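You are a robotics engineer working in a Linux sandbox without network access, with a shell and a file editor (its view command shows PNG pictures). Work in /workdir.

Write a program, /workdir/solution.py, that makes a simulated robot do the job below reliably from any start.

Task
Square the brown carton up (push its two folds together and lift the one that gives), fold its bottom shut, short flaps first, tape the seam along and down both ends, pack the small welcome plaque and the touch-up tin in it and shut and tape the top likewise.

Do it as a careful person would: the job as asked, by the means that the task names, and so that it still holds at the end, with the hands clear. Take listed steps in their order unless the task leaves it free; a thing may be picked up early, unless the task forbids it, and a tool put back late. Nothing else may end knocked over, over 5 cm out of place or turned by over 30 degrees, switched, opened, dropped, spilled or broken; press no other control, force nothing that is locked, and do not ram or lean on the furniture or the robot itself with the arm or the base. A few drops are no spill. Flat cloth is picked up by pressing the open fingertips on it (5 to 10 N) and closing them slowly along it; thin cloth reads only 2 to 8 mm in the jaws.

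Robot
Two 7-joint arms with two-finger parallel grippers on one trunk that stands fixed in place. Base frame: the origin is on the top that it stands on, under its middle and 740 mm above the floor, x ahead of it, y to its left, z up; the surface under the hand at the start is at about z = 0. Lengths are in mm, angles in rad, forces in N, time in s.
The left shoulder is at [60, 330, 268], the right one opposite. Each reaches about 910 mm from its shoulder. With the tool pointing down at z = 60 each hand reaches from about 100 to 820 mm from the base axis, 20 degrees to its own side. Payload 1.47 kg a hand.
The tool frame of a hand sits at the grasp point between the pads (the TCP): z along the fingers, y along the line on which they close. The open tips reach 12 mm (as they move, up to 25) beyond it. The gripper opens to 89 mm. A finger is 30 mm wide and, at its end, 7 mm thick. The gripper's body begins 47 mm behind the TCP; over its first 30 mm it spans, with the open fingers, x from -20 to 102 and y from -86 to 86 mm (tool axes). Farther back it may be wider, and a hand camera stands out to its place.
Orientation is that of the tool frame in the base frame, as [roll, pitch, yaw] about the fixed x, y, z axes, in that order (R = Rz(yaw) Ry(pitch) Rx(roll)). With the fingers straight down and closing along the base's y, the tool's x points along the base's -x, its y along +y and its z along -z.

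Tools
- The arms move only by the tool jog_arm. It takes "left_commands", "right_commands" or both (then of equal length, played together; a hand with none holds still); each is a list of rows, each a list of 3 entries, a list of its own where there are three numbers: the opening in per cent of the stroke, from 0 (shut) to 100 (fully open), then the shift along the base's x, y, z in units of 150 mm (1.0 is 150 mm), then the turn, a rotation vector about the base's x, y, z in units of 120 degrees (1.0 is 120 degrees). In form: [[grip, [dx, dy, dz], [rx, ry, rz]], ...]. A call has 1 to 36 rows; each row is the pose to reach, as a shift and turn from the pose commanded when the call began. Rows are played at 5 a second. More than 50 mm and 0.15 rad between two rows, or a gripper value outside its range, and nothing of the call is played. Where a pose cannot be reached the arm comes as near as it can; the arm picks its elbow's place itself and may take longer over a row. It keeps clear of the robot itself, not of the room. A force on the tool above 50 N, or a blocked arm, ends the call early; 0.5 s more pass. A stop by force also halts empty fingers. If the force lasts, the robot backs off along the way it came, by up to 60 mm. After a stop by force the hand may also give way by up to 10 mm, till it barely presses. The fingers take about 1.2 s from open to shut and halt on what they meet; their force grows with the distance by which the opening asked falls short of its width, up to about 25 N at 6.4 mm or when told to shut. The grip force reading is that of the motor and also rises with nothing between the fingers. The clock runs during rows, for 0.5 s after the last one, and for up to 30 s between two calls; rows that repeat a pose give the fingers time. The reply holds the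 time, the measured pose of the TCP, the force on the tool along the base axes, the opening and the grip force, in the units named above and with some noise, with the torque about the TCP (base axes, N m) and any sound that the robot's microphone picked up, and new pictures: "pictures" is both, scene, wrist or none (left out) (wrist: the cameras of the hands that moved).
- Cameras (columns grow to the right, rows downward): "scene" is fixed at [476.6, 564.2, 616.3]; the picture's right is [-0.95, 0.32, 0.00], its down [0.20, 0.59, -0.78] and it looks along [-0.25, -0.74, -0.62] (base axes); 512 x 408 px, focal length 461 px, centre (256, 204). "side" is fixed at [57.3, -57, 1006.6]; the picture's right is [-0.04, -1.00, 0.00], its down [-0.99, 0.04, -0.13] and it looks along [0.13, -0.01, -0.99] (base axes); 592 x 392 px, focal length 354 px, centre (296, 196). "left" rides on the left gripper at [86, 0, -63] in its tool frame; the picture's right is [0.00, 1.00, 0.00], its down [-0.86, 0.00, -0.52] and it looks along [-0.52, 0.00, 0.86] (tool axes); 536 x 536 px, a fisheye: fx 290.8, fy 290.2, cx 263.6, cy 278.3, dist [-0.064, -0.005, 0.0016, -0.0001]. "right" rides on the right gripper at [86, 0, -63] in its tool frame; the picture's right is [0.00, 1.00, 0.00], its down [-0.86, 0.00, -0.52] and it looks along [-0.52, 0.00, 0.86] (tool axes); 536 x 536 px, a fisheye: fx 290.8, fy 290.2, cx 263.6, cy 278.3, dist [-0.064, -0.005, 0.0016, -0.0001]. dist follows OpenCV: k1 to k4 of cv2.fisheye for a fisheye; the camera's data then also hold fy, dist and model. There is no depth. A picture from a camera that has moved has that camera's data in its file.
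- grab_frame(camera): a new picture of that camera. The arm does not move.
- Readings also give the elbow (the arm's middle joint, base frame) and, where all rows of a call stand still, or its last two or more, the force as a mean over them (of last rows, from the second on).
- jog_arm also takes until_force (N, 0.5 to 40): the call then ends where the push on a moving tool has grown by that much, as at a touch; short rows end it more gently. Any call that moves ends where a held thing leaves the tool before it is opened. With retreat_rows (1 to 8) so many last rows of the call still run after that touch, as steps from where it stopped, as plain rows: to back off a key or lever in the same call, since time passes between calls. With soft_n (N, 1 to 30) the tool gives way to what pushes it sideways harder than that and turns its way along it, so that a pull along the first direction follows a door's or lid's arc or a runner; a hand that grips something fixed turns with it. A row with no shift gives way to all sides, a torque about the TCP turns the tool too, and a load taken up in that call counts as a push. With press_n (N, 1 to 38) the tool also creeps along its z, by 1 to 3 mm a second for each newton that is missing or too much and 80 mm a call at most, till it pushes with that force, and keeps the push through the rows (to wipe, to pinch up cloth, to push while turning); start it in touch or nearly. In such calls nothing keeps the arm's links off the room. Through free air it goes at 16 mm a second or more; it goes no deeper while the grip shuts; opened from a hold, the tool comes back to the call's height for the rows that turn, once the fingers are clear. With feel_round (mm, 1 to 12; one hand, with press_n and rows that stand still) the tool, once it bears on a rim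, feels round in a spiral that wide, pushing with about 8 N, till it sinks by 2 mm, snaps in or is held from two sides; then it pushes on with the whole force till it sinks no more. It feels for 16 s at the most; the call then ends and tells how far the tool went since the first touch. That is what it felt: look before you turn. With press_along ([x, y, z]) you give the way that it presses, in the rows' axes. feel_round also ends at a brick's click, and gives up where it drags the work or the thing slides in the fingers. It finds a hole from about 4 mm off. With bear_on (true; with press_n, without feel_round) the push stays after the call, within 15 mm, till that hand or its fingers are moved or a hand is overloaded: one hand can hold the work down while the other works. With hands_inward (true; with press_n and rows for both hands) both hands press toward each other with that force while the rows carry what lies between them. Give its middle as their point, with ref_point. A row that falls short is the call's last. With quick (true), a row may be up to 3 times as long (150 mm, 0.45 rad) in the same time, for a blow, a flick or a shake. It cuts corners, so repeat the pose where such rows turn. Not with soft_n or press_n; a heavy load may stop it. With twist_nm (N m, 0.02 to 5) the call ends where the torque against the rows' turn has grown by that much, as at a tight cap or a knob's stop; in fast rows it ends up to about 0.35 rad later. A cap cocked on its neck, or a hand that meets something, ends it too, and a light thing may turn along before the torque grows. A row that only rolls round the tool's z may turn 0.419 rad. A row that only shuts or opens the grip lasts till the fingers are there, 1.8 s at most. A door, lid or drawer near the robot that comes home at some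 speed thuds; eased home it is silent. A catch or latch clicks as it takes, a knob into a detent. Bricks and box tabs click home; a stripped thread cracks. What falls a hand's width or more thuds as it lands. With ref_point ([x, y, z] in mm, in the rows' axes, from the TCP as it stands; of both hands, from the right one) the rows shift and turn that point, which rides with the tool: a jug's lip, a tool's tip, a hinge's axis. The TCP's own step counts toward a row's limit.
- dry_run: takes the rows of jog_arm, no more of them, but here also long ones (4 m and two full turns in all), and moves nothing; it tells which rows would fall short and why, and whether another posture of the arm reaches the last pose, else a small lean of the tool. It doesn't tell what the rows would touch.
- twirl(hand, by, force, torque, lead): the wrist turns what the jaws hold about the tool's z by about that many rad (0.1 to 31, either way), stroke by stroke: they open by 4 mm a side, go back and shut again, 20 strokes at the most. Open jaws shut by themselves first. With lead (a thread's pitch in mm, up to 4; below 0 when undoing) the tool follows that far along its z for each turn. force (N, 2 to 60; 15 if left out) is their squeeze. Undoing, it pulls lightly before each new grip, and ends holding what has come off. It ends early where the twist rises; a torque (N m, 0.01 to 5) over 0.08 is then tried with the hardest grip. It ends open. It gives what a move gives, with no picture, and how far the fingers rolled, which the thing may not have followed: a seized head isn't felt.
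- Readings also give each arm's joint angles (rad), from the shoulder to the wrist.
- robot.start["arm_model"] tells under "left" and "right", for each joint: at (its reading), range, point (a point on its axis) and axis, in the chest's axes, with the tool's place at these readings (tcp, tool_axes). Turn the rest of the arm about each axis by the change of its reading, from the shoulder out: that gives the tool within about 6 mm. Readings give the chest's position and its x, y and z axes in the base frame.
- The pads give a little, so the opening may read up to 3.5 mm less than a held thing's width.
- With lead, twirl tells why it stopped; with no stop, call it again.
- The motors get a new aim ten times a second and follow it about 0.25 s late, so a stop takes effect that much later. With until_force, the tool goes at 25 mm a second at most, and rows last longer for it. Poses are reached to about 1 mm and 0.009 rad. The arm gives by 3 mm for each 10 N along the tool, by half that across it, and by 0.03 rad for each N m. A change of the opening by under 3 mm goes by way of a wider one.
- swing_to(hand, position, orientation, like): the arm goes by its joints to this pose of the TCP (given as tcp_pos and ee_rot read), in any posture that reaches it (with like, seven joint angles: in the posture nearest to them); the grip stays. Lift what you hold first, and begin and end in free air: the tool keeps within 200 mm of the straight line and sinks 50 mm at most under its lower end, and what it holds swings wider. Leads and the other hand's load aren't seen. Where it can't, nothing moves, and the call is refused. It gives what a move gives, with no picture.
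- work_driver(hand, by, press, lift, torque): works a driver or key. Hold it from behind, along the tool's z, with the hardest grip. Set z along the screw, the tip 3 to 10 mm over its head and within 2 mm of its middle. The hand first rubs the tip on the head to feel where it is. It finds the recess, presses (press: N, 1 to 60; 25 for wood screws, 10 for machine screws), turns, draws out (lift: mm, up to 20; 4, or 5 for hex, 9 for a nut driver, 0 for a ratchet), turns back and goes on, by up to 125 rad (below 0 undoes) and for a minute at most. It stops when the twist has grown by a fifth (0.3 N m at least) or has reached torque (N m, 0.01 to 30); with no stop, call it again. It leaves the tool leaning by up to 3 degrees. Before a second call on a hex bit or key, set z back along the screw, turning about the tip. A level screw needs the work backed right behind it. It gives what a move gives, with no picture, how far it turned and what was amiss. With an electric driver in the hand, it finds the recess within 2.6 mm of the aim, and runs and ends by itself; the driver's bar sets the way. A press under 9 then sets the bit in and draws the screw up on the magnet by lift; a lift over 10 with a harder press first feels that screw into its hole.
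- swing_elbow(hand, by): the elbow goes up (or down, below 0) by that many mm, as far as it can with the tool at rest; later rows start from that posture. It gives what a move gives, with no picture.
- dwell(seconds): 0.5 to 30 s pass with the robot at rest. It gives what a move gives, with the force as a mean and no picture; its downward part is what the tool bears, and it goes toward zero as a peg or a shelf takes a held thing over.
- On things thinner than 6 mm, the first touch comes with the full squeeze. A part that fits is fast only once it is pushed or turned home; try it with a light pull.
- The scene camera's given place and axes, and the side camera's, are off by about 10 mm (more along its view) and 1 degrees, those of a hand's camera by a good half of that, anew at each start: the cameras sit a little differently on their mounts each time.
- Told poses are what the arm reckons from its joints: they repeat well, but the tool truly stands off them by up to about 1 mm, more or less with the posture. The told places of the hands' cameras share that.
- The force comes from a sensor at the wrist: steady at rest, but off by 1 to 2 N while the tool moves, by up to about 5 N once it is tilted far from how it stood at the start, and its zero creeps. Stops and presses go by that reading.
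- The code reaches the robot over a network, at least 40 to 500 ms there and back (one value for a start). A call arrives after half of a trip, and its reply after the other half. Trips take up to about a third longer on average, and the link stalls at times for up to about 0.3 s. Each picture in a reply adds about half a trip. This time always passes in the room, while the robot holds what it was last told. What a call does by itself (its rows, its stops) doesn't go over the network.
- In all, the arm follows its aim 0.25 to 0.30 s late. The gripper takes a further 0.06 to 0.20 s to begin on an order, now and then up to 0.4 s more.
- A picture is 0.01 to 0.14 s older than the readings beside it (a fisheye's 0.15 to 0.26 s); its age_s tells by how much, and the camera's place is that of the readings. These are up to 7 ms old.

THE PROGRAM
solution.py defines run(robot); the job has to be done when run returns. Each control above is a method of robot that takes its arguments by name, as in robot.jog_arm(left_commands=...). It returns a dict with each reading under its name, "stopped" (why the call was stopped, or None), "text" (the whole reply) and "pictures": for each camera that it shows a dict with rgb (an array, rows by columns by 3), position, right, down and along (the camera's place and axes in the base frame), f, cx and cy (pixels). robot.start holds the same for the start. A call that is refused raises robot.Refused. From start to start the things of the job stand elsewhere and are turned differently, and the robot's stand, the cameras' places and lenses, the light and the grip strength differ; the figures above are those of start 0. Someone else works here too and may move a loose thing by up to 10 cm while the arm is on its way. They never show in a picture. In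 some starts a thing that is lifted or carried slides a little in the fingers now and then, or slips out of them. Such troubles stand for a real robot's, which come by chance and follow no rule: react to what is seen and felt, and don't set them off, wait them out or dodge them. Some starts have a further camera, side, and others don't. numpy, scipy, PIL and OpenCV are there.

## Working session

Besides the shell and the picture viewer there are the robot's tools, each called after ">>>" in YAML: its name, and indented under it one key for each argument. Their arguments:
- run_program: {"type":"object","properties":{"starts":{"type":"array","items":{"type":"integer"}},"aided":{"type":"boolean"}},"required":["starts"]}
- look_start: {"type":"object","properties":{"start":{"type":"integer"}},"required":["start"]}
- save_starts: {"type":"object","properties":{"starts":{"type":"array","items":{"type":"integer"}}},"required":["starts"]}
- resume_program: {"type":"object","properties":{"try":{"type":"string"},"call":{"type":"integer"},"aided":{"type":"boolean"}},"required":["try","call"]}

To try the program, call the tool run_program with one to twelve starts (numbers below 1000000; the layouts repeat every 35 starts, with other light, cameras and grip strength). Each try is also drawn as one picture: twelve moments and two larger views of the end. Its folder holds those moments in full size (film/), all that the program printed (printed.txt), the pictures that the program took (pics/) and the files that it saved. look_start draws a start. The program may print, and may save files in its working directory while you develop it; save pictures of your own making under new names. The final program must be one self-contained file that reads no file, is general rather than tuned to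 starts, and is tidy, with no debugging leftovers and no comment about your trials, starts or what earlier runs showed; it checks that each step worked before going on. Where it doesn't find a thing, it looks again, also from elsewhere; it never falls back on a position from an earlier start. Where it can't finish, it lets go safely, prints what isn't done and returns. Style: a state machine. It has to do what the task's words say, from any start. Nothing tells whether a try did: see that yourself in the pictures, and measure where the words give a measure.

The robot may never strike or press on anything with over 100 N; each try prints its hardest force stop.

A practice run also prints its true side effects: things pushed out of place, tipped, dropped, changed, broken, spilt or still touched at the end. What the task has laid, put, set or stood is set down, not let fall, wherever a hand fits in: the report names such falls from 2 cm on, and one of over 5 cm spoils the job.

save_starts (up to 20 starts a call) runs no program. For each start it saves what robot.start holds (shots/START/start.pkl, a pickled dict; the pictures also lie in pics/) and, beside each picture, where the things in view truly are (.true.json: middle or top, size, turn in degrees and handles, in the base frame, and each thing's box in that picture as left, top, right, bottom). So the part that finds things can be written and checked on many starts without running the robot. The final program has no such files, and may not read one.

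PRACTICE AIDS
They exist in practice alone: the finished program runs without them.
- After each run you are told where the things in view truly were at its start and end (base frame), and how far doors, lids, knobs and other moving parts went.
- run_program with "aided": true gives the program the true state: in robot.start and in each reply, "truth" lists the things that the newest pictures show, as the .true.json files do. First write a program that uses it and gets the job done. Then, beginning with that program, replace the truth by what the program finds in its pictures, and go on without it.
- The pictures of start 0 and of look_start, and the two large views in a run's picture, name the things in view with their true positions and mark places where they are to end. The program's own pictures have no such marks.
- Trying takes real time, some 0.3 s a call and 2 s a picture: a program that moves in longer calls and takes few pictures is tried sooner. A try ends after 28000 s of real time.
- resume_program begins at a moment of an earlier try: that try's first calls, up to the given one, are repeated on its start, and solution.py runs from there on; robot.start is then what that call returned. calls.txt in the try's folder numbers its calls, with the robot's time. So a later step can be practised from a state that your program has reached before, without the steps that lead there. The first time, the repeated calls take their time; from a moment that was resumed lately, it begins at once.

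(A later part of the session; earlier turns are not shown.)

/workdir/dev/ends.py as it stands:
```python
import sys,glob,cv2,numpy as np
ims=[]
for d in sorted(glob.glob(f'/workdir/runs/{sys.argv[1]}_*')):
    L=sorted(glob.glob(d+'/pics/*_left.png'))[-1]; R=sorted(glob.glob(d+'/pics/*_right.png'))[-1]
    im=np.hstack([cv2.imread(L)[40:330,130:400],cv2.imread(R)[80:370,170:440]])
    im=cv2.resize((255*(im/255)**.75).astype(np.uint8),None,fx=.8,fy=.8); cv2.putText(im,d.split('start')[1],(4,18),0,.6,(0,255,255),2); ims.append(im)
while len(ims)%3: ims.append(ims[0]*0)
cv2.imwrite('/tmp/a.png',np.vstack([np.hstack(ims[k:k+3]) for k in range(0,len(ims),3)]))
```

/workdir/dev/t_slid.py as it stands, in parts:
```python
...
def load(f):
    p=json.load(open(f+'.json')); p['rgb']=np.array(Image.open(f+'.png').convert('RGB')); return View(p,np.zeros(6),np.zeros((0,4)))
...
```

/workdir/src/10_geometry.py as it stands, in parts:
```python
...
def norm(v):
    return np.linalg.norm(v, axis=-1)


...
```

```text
truly, at the start (base frame, mm): brown carton middle [148.0, -137.0, 2.0], turned -90.0 degrees; small welcome plaque middle [241.0, 195.0, 10.0], turned -109.0 degrees; brown carton inside top [103.0, -137.0, 89.0], turned -90.0 degrees; touch-up tin middle [50.0, 180.0, 23.0], turned -87.0 degrees; carton leaflet middle [488.0, -222.0, 133.0], turned -90.0 degrees; brown carton back top flap middle [242.0, -307.0, 12.0], turned to 0.0 degrees (shut 90.0, open 0.0); brown carton front top flap middle [242.0, -137.0, 2.0], turned to 0.0 degrees (shut 90.0, open 0.0); brown carton left top flap middle [238.0, -102.0, 9.0], turned to 0.0 degrees (shut 90.0, open 0.0); brown carton back wall middle [148.0, -307.0, 12.0], turned to 178.0 degrees (shut 90.0, open 0.0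); brown carton left wall middle [148.0, -102.0, 9.0], turned to 2.0 degrees (shut 90.0, open 0.0)
truly, at the end (base frame, mm): brown carton middle [292.0, -42.0, 52.0], turned -92.0 degrees; small welcome plaque middle [151.0, -27.0, 17.0], turned -94.0 degrees; brown carton inside top [206.0, -39.0, 8.0], turned -92.0 degrees; touch-up tin middle [210.0, -49.0, 27.0], turned -89.0 degrees; brown carton right top flap middle [203.0, -117.0, 99.0], turned to 90.0 degrees (shut 90.0, open 0.0); brown carton front top flap middle [249.0, -40.0, 103.0], turned to 89.8 degrees (shut 90.0, open 0.0); brown carton left top flap middle [208.0, 40.0, 99.0], turned to 90.0 degrees (shut 90.0, open 0.0); brown carton back top flap middle [162.0, -37.0, 103.0], turned to 90.3 degrees (shut 90.0, open 0.0); brown carton right wall middle [201.0, -160.0, 52.0], turned to 90.0 degrees (shut 90.0, open 0.0); brown carton left wall middle [210.0, 83.0, 52.0], turned to 90.0 degrees (shut 90.0, open 0.0); brown carton back wall middle [119.0, -36.0, 52.0], turned to 90.0 degrees (shut 90.0, open 0.0); carton leaflet middle [488.0, -222.0, 133.0], turned -90.0 degrees; brown carton left bottom flap middle [208.0, 40.0, 5.0], turned to 89.8 degrees (shut 90.0, open 0.0); brown carton front bottom flap middle [249.0, -40.0, 2.0], turned to 90.0 degrees (shut 90.0, open 0.0); brown carton back bottom flap middle [162.0, -37.0, 2.0], turned to 90.0 degrees (shut 90.0, open 0.0)
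truly, parts that move: brown carton back top flap turns from 90 (shut) to 0 (open) degrees: 0 at the start, 0 to 90.3 on the way, 90.3 at the end; brown carton front top flap turns from 90 (shut) to 0 (open) degrees: 0 at the start, 0 to 90.3 on the way, 89.8 at the end; brown carton left top flap turns from 90 (shut) to 0 (open) degrees: 0 at the start, 0 to 135.5 on the way, 90 at the end; brown carton back wall turns from 90 (shut) to 0 (open) degrees: 178 at the start, 71 to 178 on the way, 90 at the end; brown carton left wall turns from 90 (shut) to 0 (open) degrees: 2 at the start, 2 to 109 on the way, 90 at the end; brown carton back bottom flap turns from 90 (shut) to 0 (open) degrees: 0 at the start, -2.3 to 90.3 on the way, 90 at the end; brown carton front bottom flap turns from 90 (shut) to 0 (open) degrees: 0 at the start, -1.5 to 90.3 on the way, 90 at the end; brown carton left bottom flap turns from 90 (shut) to 0 (open) degrees: 0 at the start, 0 to 142 on the way, 89.8 at the end
The carton is packed and taped.

start 1153: the program ran to its end; ended at 1012 s after 531 calls; force stops 0; side effects: none; picture: runs/086_start1153/film.png
truly, at the start (base frame, mm): brown carton middle [168.0, -151.0, 2.0], turned -93.0 degrees; small welcome plaque middle [145.0, 100.0, 10.0], turned -174.0 degrees; brown carton inside top [123.0, -149.0, 89.0], turned -93.0 degrees; touch-up tin middle [279.0, 278.0, 23.0], turned 97.0 degrees; brown carton back top flap middle [254.0, -325.0, 12.0], turned to 0.0 degrees (shut 90.0, open 0.0); carton leaflet middle [493.0, -98.0, 133.0], turned -106.0 degrees; brown carton front top flap middle [262.0, -155.0, 2.0], turned to 0.0 degrees (shut 90.0, open 0.0); brown carton back wall middle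 [160.0, -321.0, 12.0], turned to 178.0 degrees (shut 90.0, open 0.0); brown carton left top flap middle [259.0, -120.0, 9.0], turned to 0.0 degrees (shut 90.0, open 0.0); red tape gun middle [125.0, -513.0, 29.0], turned 1.0 degrees; brown carton left wall middle [170.0, -116.0, 9.0], turned to 2.0 degrees (shut 90.0, open 0.0); brown carton back bottom flap middle [67.0, -316.0, 12.0], turned to 0.0 degrees (shut 90.0, open 0.0)
truly, at the end (base frame, mm): brown carton middle [292.0, -40.0, 52.0], turned -92.0 degrees; small welcome plaque middle [150.0, -27.0, 17.0], turned 89.0 degrees; brown carton inside top [206.0, -36.0, 8.0], turned -92.0 degrees; touch-up tin middle [210.0, -46.0, 27.0], turned 103.0 degrees; brown carton right top flap middle [203.0, -115.0, 99.0], turned to 89.9 degrees (shut 90.0, open 0.0); brown carton front top flap middle [249.0, -38.0, 103.0], turned to 89.9 degrees (shut 90.0, open 0.0); brown carton left top flap middle [209.0, 42.0, 99.0], turned to 89.9 degrees (shut 90.0, open 0.0); brown carton back top flap middle [162.0, -35.0, 103.0], turned to 90.2 degrees (shut 90.0, open 0.0); brown carton right wall middle [201.0, -158.0, 52.0], turned to 89.9 degrees (shut 90.0, open 0.0); brown carton left wall middle [210.0, 85.0, 52.0], turned to 89.9 degrees (shut 90.0, open 0.0); brown carton back wall middle [119.0, -33.0, 52.0], turned to 90.1 degrees (shut 90.0, open 0.0); carton leaflet middle [493.0, -98.0, 133.0], turned -106.0 degrees; brown carton left bottom flap middle [209.0, 42.0, 5.0], turned to 89.8 degrees (shut 90.0, open 0.0); brown carton front bottom flap middle [249.0, -38.0, 2.0], turned to 90.0 degrees (shut 90.0, open 0.0); brown carton back bottom flap middle [162.0, -35.0, 2.0], turned to 90.0 degrees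 (shut 90.0, open 0.0)
truly, parts that move: brown carton back top flap turns from 90 (shut) to 0 (open) degrees: 0 at the start, 0 to 90.3 on the way, 90.2 at the end; brown carton front top flap turns from 90 (shut) to 0 (open) degrees: 0 at the start, -0.2 to 90.3 on the way, 89.9 at the end; brown carton back wall turns from 90 (shut) to 0 (open) degrees: 178 at the start, 71 to 178 on the way, 90.1 at the end; brown carton left top flap turns from 90 (shut) to 0 (open) degrees: 0 at the start, 0 to 135.8 on the way, 89.9 at the end; brown carton left wall turns from 90 (shut) to 0 (open) degrees: 2 at the start, 2 to 109 on the way, 89.9 at the end; brown carton back bottom flap turns from 90 (shut) to 0 (open) degrees: 0 at the start, -2.1 to 90.3 on the way, 90 at the end; brown carton front bottom flap turns from 90 (shut) to 0 (open) degrees: 0 at the start, -1.5 to 90.3 on the way, 90 at the end; brown carton left bottom flap turns from 90 (shut) to 0 (open) degrees: 0 at the start, 0 to 147.3 on the way, 89.8 at the end
clear_bench (bottom): the fingers do not get round the tin
clear_bench (bottom): the tin has slipped out of the hand
pack_plaque (top): the plaque has slipped out of the hand
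The carton is packed and taped.

start 1154: the program ran to its end; ended at 979 s after 478 calls; force stops 0; side effects: none; picture: runs/086_start1154/film.png
truly, at the start (base frame, mm): brown carton middle [148.0, -137.0, 2.0], turned -90.0 degrees; small welcome plaque middle [205.0, 185.0, 10.0], turned -103.0 degrees; brown carton inside top [103.0, -137.0, 89.0], turned -90.0 degrees; touch-up tin middle [104.0, 62.0, 23.0], turned 171.0 degrees; carton leaflet middle [488.0, -222.0, 133.0], turned -90.0 degrees; red tape gun middle [168.0, -582.0, 29.0], turned 0.0 degrees; brown carton right top flap middle [238.0, -342.0, 5.0], turned to -0.0 degrees (shut 90.0, open 0.0); brown carton back top flap middle [242.0, -307.0, 12.0], turned to 0.0 degrees (shut 90.0, open 0.0); brown carton right wall middle [148.0, -342.0, 5.0], turned to 2.0 degrees (shut 90.0, open 0.0); brown carton left top flap middle [238.0, -102.0, 9.0], turned to 0.0 degrees (shut 90.0, open 0.0); brown carton back wall middle [148.0, -307.0, 12.0], turned to 178.0 degrees (shut 90.0, open 0.0); brown carton front top flap middle [242.0, -137.0, 2.0], turned to 0.0 degrees (shut 90.0, open 0.0)
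truly, at the end (base frame, mm): brown carton middle [292.0, -40.0, 52.0], turned -92.0 degrees; small welcome plaque middle [151.0, -25.0, 17.0], turned -93.0 degrees; brown carton inside top [205.0, -37.0, 8.0], turned -92.0 degrees; touch-up tin middle [209.0, -46.0, 27.0], turned -146.0 degrees; brown carton right top flap middle [202.0, -115.0, 99.0], turned to 89.9 degrees (shut 90.0, open 0.0); brown carton front top flap middle [249.0, -39.0, 103.0], turned to 89.9 degrees (shut 90.0, open 0.0); brown carton left top flap middle [208.0, 42.0, 99.0], turned to 89.9 degrees (shut 90.0, open 0.0); brown carton back top flap middle [161.0, -35.0, 103.0], turned to 90.2 degrees (shut 90.0, open 0.0); brown carton right wall middle [200.0, -158.0, 52.0], turned to 90.0 degrees (shut 90.0, open 0.0); brown carton left wall middle [210.0, 85.0, 52.0], turned to 90.0 degrees (shut 90.0, open 0.0); brown carton back wall middle [118.0, -33.0, 52.0], turned to 90.0 degrees (shut 90.0, open 0.0); carton leaflet middle [488.0, -222.0, 133.0], turned -90.0 degrees; brown carton left bottom flap middle [208.0, 42.0, 5.0], turned to 89.8 degrees (shut 90.0, open 0.0); brown carton front bottom flap middle [249.0, -39.0, 2.0], turned to 90.0 degrees (shut 90.0, open 0.0); brown carton back bottom flap middle [161.0, -35.0, 2.0], turned to 90.0 degrees (shut 90.0, open 0.0)
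truly, parts that move: brown carton right top flap turns from 90 (shut) to 0 (open) degrees: -0 at the start, -0 to 135.6 on the way, 89.9 at the end; brown carton back top flap turns from 90 (shut) to 0 (open) degrees: 0 at the start, 0 to 90.3 on the way, 90.2 at the end; brown carton right wall turns from 90 (shut) to 0 (open) degrees: 2 at the start, 2 to 90.2 on the way, 90 at the end; brown carton left top flap turns from 90 (shut) to 0 (open) degrees: 0 at the start, 0 to 135.3 on the way, 89.9 at the end; brown carton back wall turns from 90 (shut) to 0 (open) degrees: 178 at the start, 71.2 to 178 on the way, 90 at the end; brown carton front top flap turns from 90 (shut) to 0 (open) degrees: 0 at the start, 0 to 90.3 on the way, 89.9 at the end; brown carton left wall turns from 90 (shut) to 0 (open) degrees: 2 at the start, 2 to 108.8 on the way, 90 at the end; brown carton back bottom flap turns from 90 (shut) to 0 (open) degrees: 0 at the start, -2.6 to 90.3 on the way, 90 at the end
The carton is packed and taped.

start 1155: the program ran to its end; ended at 1062 s after 526 calls; force stops 0; side effects: none; picture: runs/086_start1155/film.png
truly, at the start (base frame, mm): brown carton middle [138.0, -147.0, 2.0], turned -86.0 degrees; small welcome plaque middle [291.0, 172.0, 10.0], turned -50.0 degrees; brown carton inside top [93.0, -150.0, 89.0], turned -86.0 degrees; touch-up tin middle [113.0, 67.0, 23.0], turned 123.0 degrees; red tape gun middle [161.0, -559.0, 29.0], turned 17.0 degrees; carton leaflet middle [548.0, -206.0, 133.0], turned -102.0 degrees; brown carton left top flap middle [225.0, -106.0, 9.0], turned to 0.0 degrees (shut 90.0, open 0.0); brown carton front top flap middle [232.0, -141.0, 2.0], turned to 0.0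 degrees (shut 90.0, open 0.0); brown carton left wall middle [136.0, -112.0, 9.0], turned to 2.0 degrees (shut 90.0, open 0.0); green plaque middle [-130.0, -950.0, 218.0], turned 180.0 degrees; brown carton right top flap middle [241.0, -346.0, 5.0], turned to -0.0 degrees (shut 90.0, open 0.0); brown carton right wall middle [151.0, -352.0, 5.0], turned to 2.0 degrees (shut 90.0, open 0.0)
truly, at the end (base frame, mm): brown carton middle [291.0, -42.0, 52.0], turned -92.0 degrees; small welcome plaque middle [150.0, -31.0, 17.0], turned -92.0 degrees; brown carton inside top [205.0, -39.0, 8.0], turned -92.0 degrees; touch-up tin middle [209.0, -49.0, 27.0], turned 166.0 degrees; brown carton right top flap middle [202.0, -117.0, 99.0], turned to 89.9 degrees (shut 90.0, open 0.0); brown carton front top flap middle [248.0, -40.0, 103.0], turned to 89.8 degrees (shut 90.0, open 0.0); brown carton left top flap middle [207.0, 40.0, 99.0], turned to 89.9 degrees (shut 90.0, open 0.0); brown carton back top flap middle [161.0, -37.0, 103.0], turned to 90.2 degrees (shut 90.0, open 0.0); brown carton right wall middle [200.0, -160.0, 52.0], turned to 90.1 degrees (shut 90.0, open 0.0); brown carton left wall middle [209.0, 83.0, 52.0], turned to 90.1 degrees (shut 90.0, open 0.0); brown carton back wall middle [118.0, -35.0, 52.0], turned to 89.9 degrees (shut 90.0, open 0.0); brown carton left bottom flap middle [207.0, 40.0, 5.0], turned to 89.8 degrees (shut 90.0, open 0.0); brown carton front bottom flap middle [248.0, -40.0, 2.0], turned to 90.0 degrees (shut 90.0, open 0.0); brown carton back bottom flap middle [161.0, -37.0, 2.0], turned to 90.0 degrees (shut 90.0, open 0.0); carton leaflet middle [548.0, -206.0, 133.0], turned -102.0 degrees
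truly, parts that move: brown carton left top flap turns from 90 (shut) to 0 (open) degrees: 0 at the start, 0 to 135.8 on the way, 89.9 at the end; brown carton front top flap turns from 90 (shut) to 0 (open) degrees: 0 at the start, 0 to 90.3 on the way, 89.8 at the end; brown carton left wall turns from 90 (shut) to 0 (open) degrees: 2 at the start, 2 to 108.9 on the way, 90.1 at the end; brown carton right top flap turns from 90 (shut) to 0 (open) degrees: -0 at the start, -0 to 135.4 on the way, 89.9 at the end; brown carton right wall turns from 90 (shut) to 0 (open) degrees: 2 at the start, 2 to 90.2 on the way, 90.1 at the end; brown carton back top flap turns from 90 (shut) to 0 (open) degrees: 0 at the start, -0.1 to 90.3 on the way, 90.2 at the end; brown carton back wall turns from 90 (shut) to 0 (open) degrees: 178 at the start, 71.1 to 178 on the way, 89.9 at the end; brown carton left bottom flap turns from 90 (shut) to 0 (open) degrees: 0 at the start, 0 to 147.8 on the way, 89.8 at the end
The carton is packed and taped.

start 1156: the program ran to its end; ended at 1017 s after 479 calls; force stops 0; side effects: none; picture: runs/086_start1156/film.png
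truly, at the start (base frame, mm): brown carton middle [138.0, -58.0, 2.0], turned -94.0 degrees; small welcome plaque middle [292.0, 177.0, 10.0], turned -61.0 degrees; brown carton inside top [93.0, -55.0, 89.0], turned -94.0 degrees; touch-up tin middle [109.0, 174.0, 23.0], turned 164.0 degrees; carton leaflet middle [557.0, -153.0, 133.0], turned -93.0 degrees; brown carton front top flap middle [231.0, -64.0, 2.0], turned to 0.0 degrees (shut 90.0, open 0.0); brown carton left top flap middle [230.0, -28.0, 9.0], turned to 0.0 degrees (shut 90.0, open 0.0); brown carton back top flap middle [220.0, -233.0, 12.0], turned to 0.0 degrees (shut 90.0, open 0.0); brown carton left wall middle [140.0, -23.0, 9.0], turned to 2.0 degrees (shut 90.0, open 0.0); brown carton back wall middle [127.0, -227.0, 12.0], turned to 178.0 degrees (shut 90.0, open 0.0)
truly, at the end (base frame, mm): brown carton middle [291.0, -42.0, 52.0], turned -92.0 degrees; small welcome plaque middle [150.0, -27.0, 17.0], turned -95.0 degrees; brown carton inside top [205.0, -39.0, 8.0], turned -92.0 degrees; touch-up tin middle [208.0, -49.0, 27.0], turned -153.0 degrees; brown carton right top flap middle [202.0, -117.0, 99.0], turned to 89.9 degrees (shut 90.0, open 0.0); brown carton front top flap middle [248.0, -40.0, 103.0], turned to 89.8 degrees (shut 90.0, open 0.0); brown carton left top flap middle [208.0, 40.0, 99.0], turned to 89.9 degrees (shut 90.0, open 0.0); brown carton back top flap middle [161.0, -37.0, 103.0], turned to 90.2 degrees (shut 90.0, open 0.0); brown carton right wall middle [200.0, -160.0, 52.0], turned to 90.0 degrees (shut 90.0, open 0.0); brown carton left wall middle [209.0, 83.0, 52.0], turned to 90.0 degrees (shut 90.0, open 0.0); brown carton back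 wall middle [118.0, -35.0, 52.0], turned to 90.0 degrees (shut 90.0, open 0.0); brown carton left bottom flap middle [208.0, 40.0, 5.0], turned to 89.8 degrees (shut 90.0, open 0.0); brown carton front bottom flap middle [248.0, -40.0, 2.0], turned to 90.0 degrees (shut 90.0, open 0.0); brown carton back bottom flap middle [161.0, -37.0, 2.0], turned to 90.0 degrees (shut 90.0, open 0.0); carton leaflet middle [557.0, -153.0, 133.0], turned -93.0 degrees
truly, parts that move: brown carton front top flap turns from 90 (shut) to 0 (open) degrees: 0 at the start, -0.1 to 90.3 on the way, 89.8 at the end; brown carton left top flap turns from 90 (shut) to 0 (open) degrees: 0 at the start, 0 to 135.6 on the way, 89.9 at the end; brown carton back top flap turns from 90 (shut) to 0 (open) degrees: 0 at the start, 0 to 90.3 on the way, 90.2 at the end; brown carton left wall turns from 90 (shut) to 0 (open) degrees: 2 at the start, 2 to 109 on the way, 90 at the end; brown carton back wall turns from 90 (shut) to 0 (open) degrees: 178 at the start, 71 to 178 on the way, 90 at the end; brown carton back bottom flap turns from 90 (shut) to 0 (open) degrees: 0 at the start, -2.4 to 90.3 on the way, 90 at the end; brown carton left bottom flap turns from 90 (shut) to 0 (open) degrees: 0 at the start, 0 to 148.1 on the way, 89.8 at the end; brown carton front bottom flap turns from 90 (shut) to 0 (open) degrees: 0 at the start, -1.5 to 90.3 on the way, 90 at the end
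The carton is packed and taped.

start 1171: the program ran to its end; ended at 1199 s after 625 calls; force stops 0; side effects: none; picture: runs/086_start1171/film.png
truly, at the start (base frame, mm): brown carton middle [136.0, 77.0, 2.0], turned 76.0 degrees; small welcome plaque middle [243.0, -167.0, 10.0], turned 5.0 degrees; brown carton inside top [179.0, 66.0, 89.0], turned 76.0 degrees; touch-up tin middle [72.0, -166.0, 23.0], turned -110.0 degrees; brown carton back bottom flap middle [267.0, 220.0, 12.0], turned to 0.0 degrees (shut 90.0, open 0.0); brown carton right bottom flap middle [271.0, 255.0, 5.0], turned to -0.0 degrees (shut 90.0, open 0.0); brown carton front bottom flap middle [227.0, 54.0, 2.0], turned to 0.0 degrees (shut 90.0, open 0.0); brown carton back wall middle [176.0, 242.0, 12.0], turned to 178.0 degrees (shut 90.0, open 0.0); brown carton left bottom flap middle [215.0, 21.0, 9.0], turned to 0.0 degrees (shut 90.0, open 0.0); brown carton left wall middle [127.0, 42.0, 9.0], turned to 2.0 degrees (shut 90.0, open 0.0); brown carton back top flap middle [84.0, 264.0, 12.0], turned to 0.0 degrees (shut 90.0, open 0.0)
truly, at the end (base frame, mm): brown carton middle [118.0, -35.0, 52.0], turned 88.0 degrees; small welcome plaque middle [152.0, -26.0, 17.0], turned 85.0 degrees; brown carton inside top [205.0, -38.0, 8.0], turned 88.0 degrees; touch-up tin middle [209.0, -46.0, 27.0], turned 68.0 degrees; brown carton left top flap middle [202.0, -117.0, 99.0], turned to 89.9 degrees (shut 90.0, open 0.0); brown carton back top flap middle [249.0, -39.0, 103.0], turned to 90.0 degrees (shut 90.0, open 0.0); brown carton right top flap middle [208.0, 41.0, 99.0], turned to 89.9 degrees (shut 90.0, open 0.0); brown carton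 front top flap middle [161.0, -36.0, 103.0], turned to 90.1 degrees (shut 90.0, open 0.0); brown carton left wall middle [201.0, -160.0, 52.0], turned to 89.9 degrees (shut 90.0, open 0.0); brown carton right wall middle [210.0, 84.0, 52.0], turned to 89.9 degrees (shut 90.0, open 0.0); brown carton back wall middle [292.0, -41.0, 52.0], turned to 90.1 degrees (shut 90.0, open 0.0); brown carton left bottom flap middle [202.0, -117.0, 5.0], turned to 89.8 degrees (shut 90.0, open 0.0); brown carton back bottom flap middle [249.0, -39.0, 2.0], turned to 90.0 degrees (shut 90.0, open 0.0); brown carton front bottom flap middle [161.0, -36.0, 2.0], turned to 90.0 degrees (shut 90.0, open 0.0)
truly, parts that move: brown carton back bottom flap turns from 90 (shut) to 0 (open) degrees: 0 at the start, -1.5 to 90.3 on the way, 90 at the end; brown carton right bottom flap turns from 90 (shut) to 0 (open) degrees: -0 at the start, -0 to 142.4 on the way, 89.8 at the end; brown carton front bottom flap turns from 90 (shut) to 0 (open) degrees: 0 at the start, -1.6 to 90.3 on the way, 90 at the end; brown carton back wall turns from 90 (shut) to 0 (open) degrees: 178 at the start, 71 to 178 on the way, 90.1 at the end; brown carton left bottom flap turns from 90 (shut) to 0 (open) degrees: 0 at the start, 0 to 150 on the way, 89.8 at the end; brown carton left wall turns from 90 (shut) to 0 (open) degrees: 2 at the start, 2 to 109 on the way, 89.9 at the end; brown carton back top flap turns from 90 (shut) to 0 (open) degrees: 0 at the start, -0.3 to 90.3 on the way, 90 at the end; brown carton front top flap turns from 90 (shut) to 0 (open) degrees: 0 at the start, 0 to 90.3 on the way, 90.1 at the end
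tack (bottom): the tape gun has slipped out of the hand
The carton is packed and taped.
```

```bash
cd /workdir && python3 dev/ends.py 086 && cat > dev/bottoms.py <<'E'
import sys,glob,cv2,json,os,numpy as np
ims=[]
for d in sorted(glob.glob(f'/workdir/runs/{sys.argv[1]}_*')):
    Ls=sorted(glob.glob(d+'/pics/*_left.png')); pos=lambda f:np.array(json.load(open(f[:-3]+'json'))['position'])
    for L in Ls:
        R=f'{d}/pics/{int(os.path.basename(L)[:3])+1:03d}_right.png'
        if np.linalg.norm(pos(L)-pos(Ls[-1]))>15 or not os.path.exists(R): continue
        a=np.log(cv2.GaussianBlur(cv2.imread(L),(0,0),2)[150:280,200:330].astype(float)+6)@np.array([-2.5,1.5,1])
        if np.percentile(a,92)-np.percentile(a,55)>.6 and np.percentile(a,92)>1.6: break
    im=np.hstack([cv2.imread(L)[60:350,110:380],cv2.imread(R)[40:330,190:460]])
    im=cv2.resize((255*(im/255)**.75).astype(np.uint8),None,fx=.8,fy=.8); cv2.putText(im,d.split('start')[1]+' '+os.path.basename(L)[:3],(4,18),0,.6,(0,255,255),2); ims.append(im)
cv2.imwrite('/tmp/b.png',np.vstack([np.hstack(ims[k:k+3]) for k in range(0,len(ims),3)]))
E
python3 dev/bottoms.py 086
```

```text
(no output)
```

View /tmp/a.png

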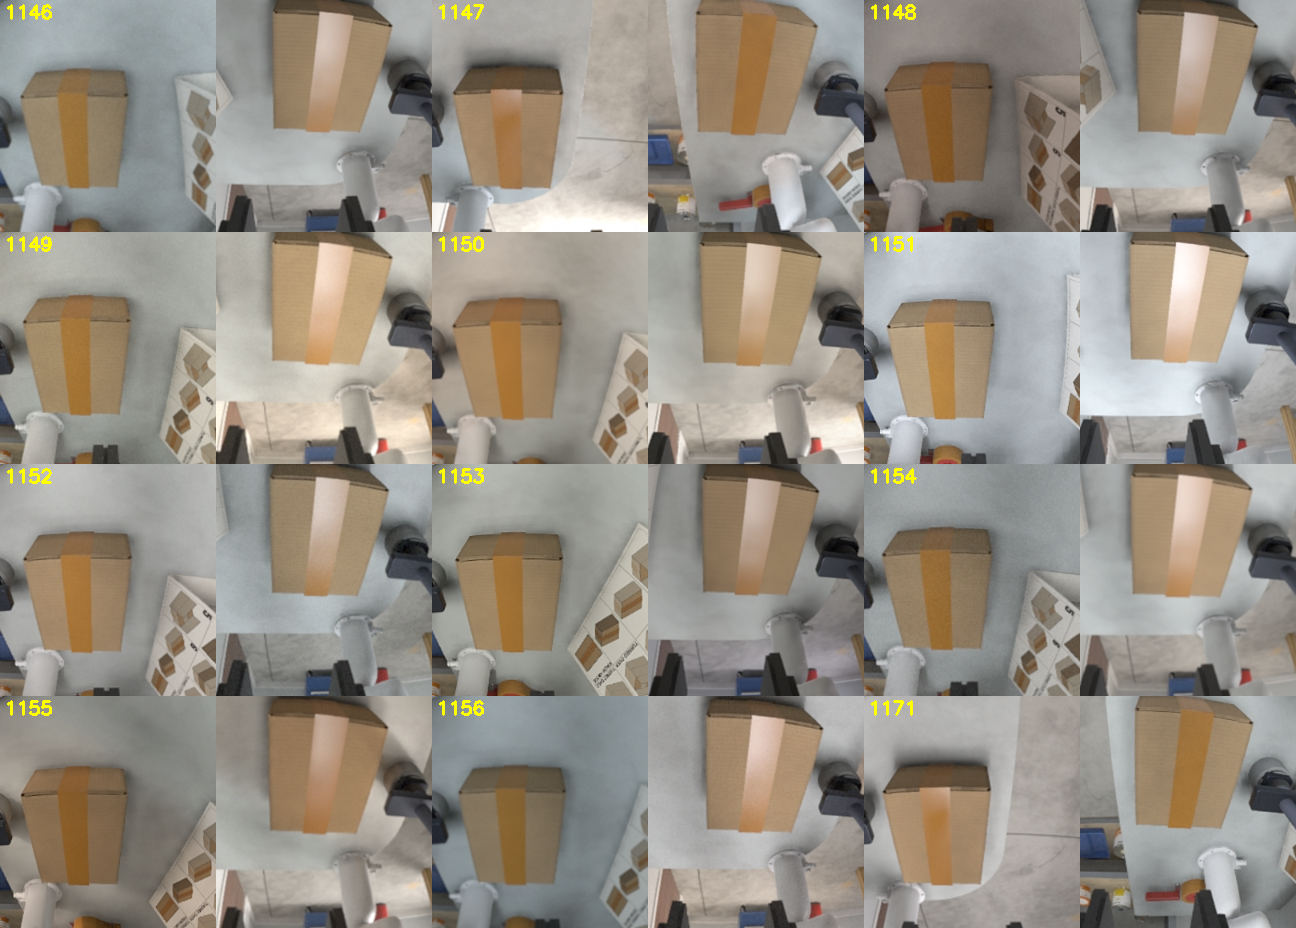

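View /tmp/b.png

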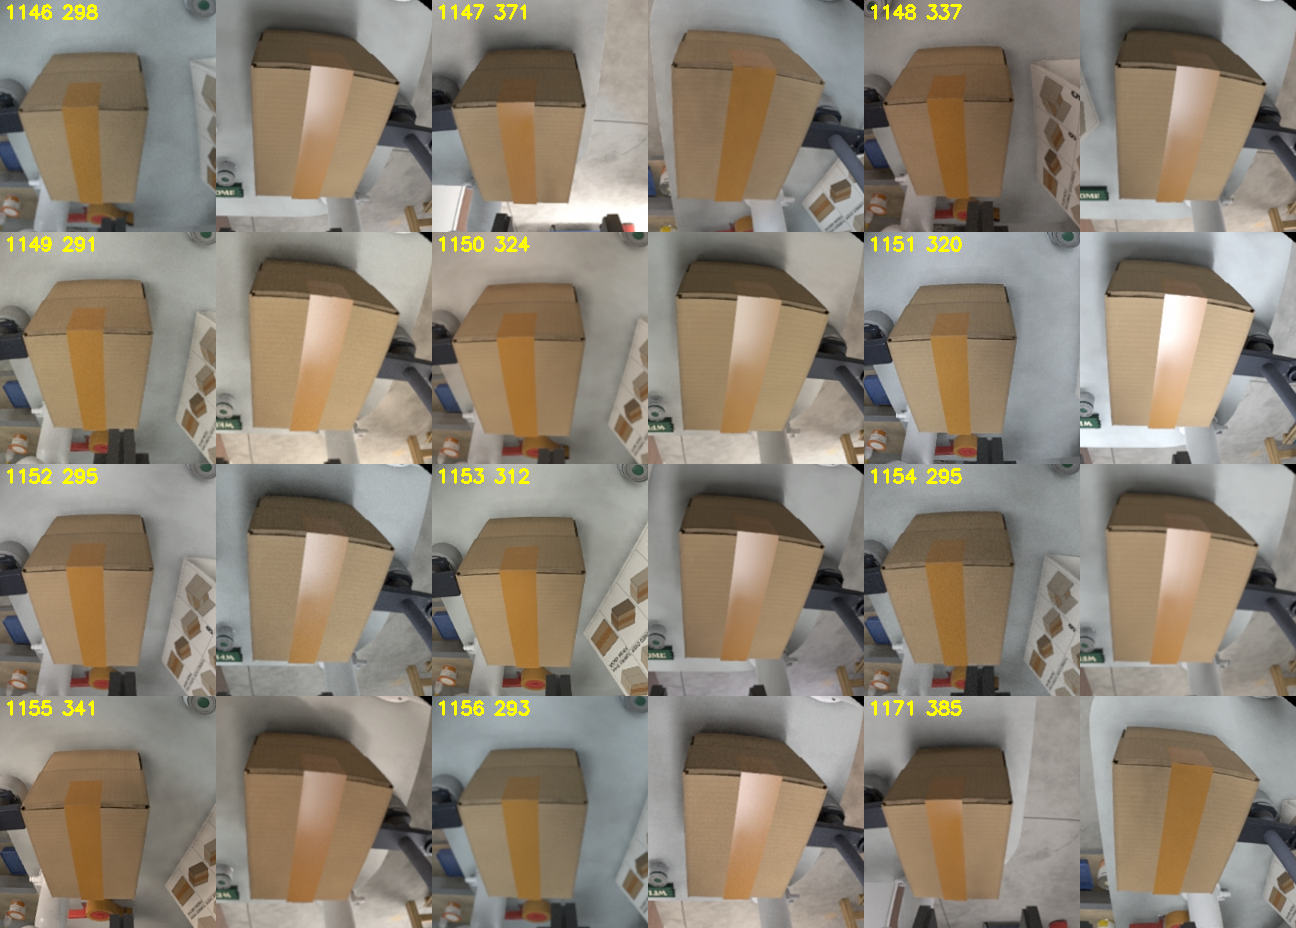

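```bash
cd /workdir && cmp solution.py runs/086_start1171/solution.py && echo "same as run"; grep -nE "open\(|pickle|imread|imwrite|truth|DEV|\blog\(" solution.py | grep -v "np.log"; grep -niE "#.*(trial|earlier|run [0-9]|start [0-9])" solution.py; grep -n "print(" solution.py; python3 - <<'E'
import glob,cv2,numpy as np,os
rows=[]
for s,lo,hi,cam in ((1147,395,530,'right'),(1153,335,430,'left'),(1150,22,110,'left')):
    fs=[f for f in sorted(glob.glob(f'runs/086_start{s}/pics/*_{cam}.png')) if lo<int(os.path.basename(f)[:3])<hi][:7]
    ims=[]
    for f in fs:
        a=cv2.resize(cv2.imread(f)[20:440,58:478],(230,230)); cv2.putText(a,f'{s} '+os.path.basename(f)[:3],(4,18),0,.6,(0,255,255),2); ims.append(a)
    while len(ims)<7: ims.append(ims[0]*0)
    rows.append(np.hstack(ims))
cv2.imwrite('/tmp/b.png',np.vstack(rows))
E
```

```text
same as run
1662:                print(f"{state.__name__} ({self.end}): {trouble}")
1667:        print("The carton is packed and taped.")
1698:                print(f"The {name} could not be put down: {trouble}")
1699:        print("Not done: " + ", ".join(self.to_do or ["put the tape gun back"]))
```

View /tmp/b.png

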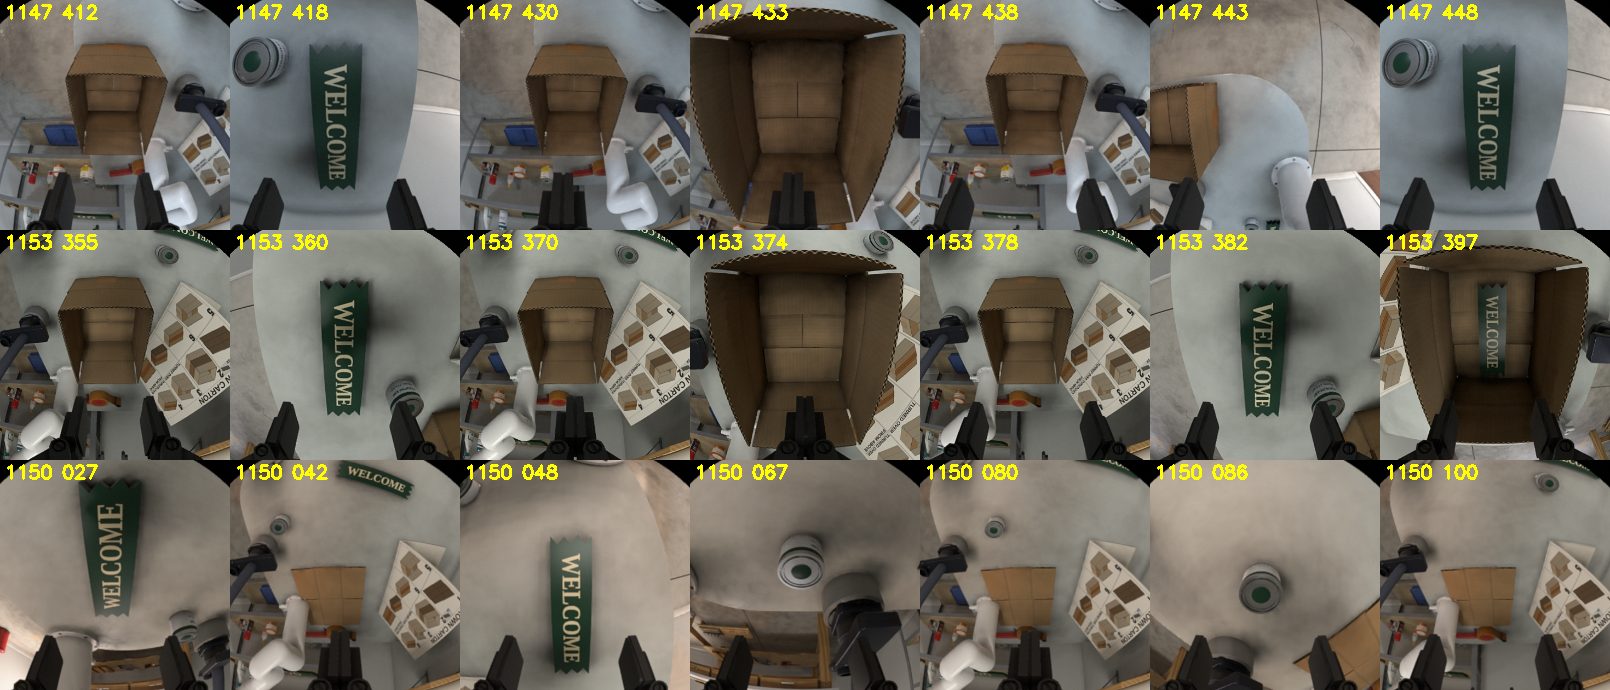

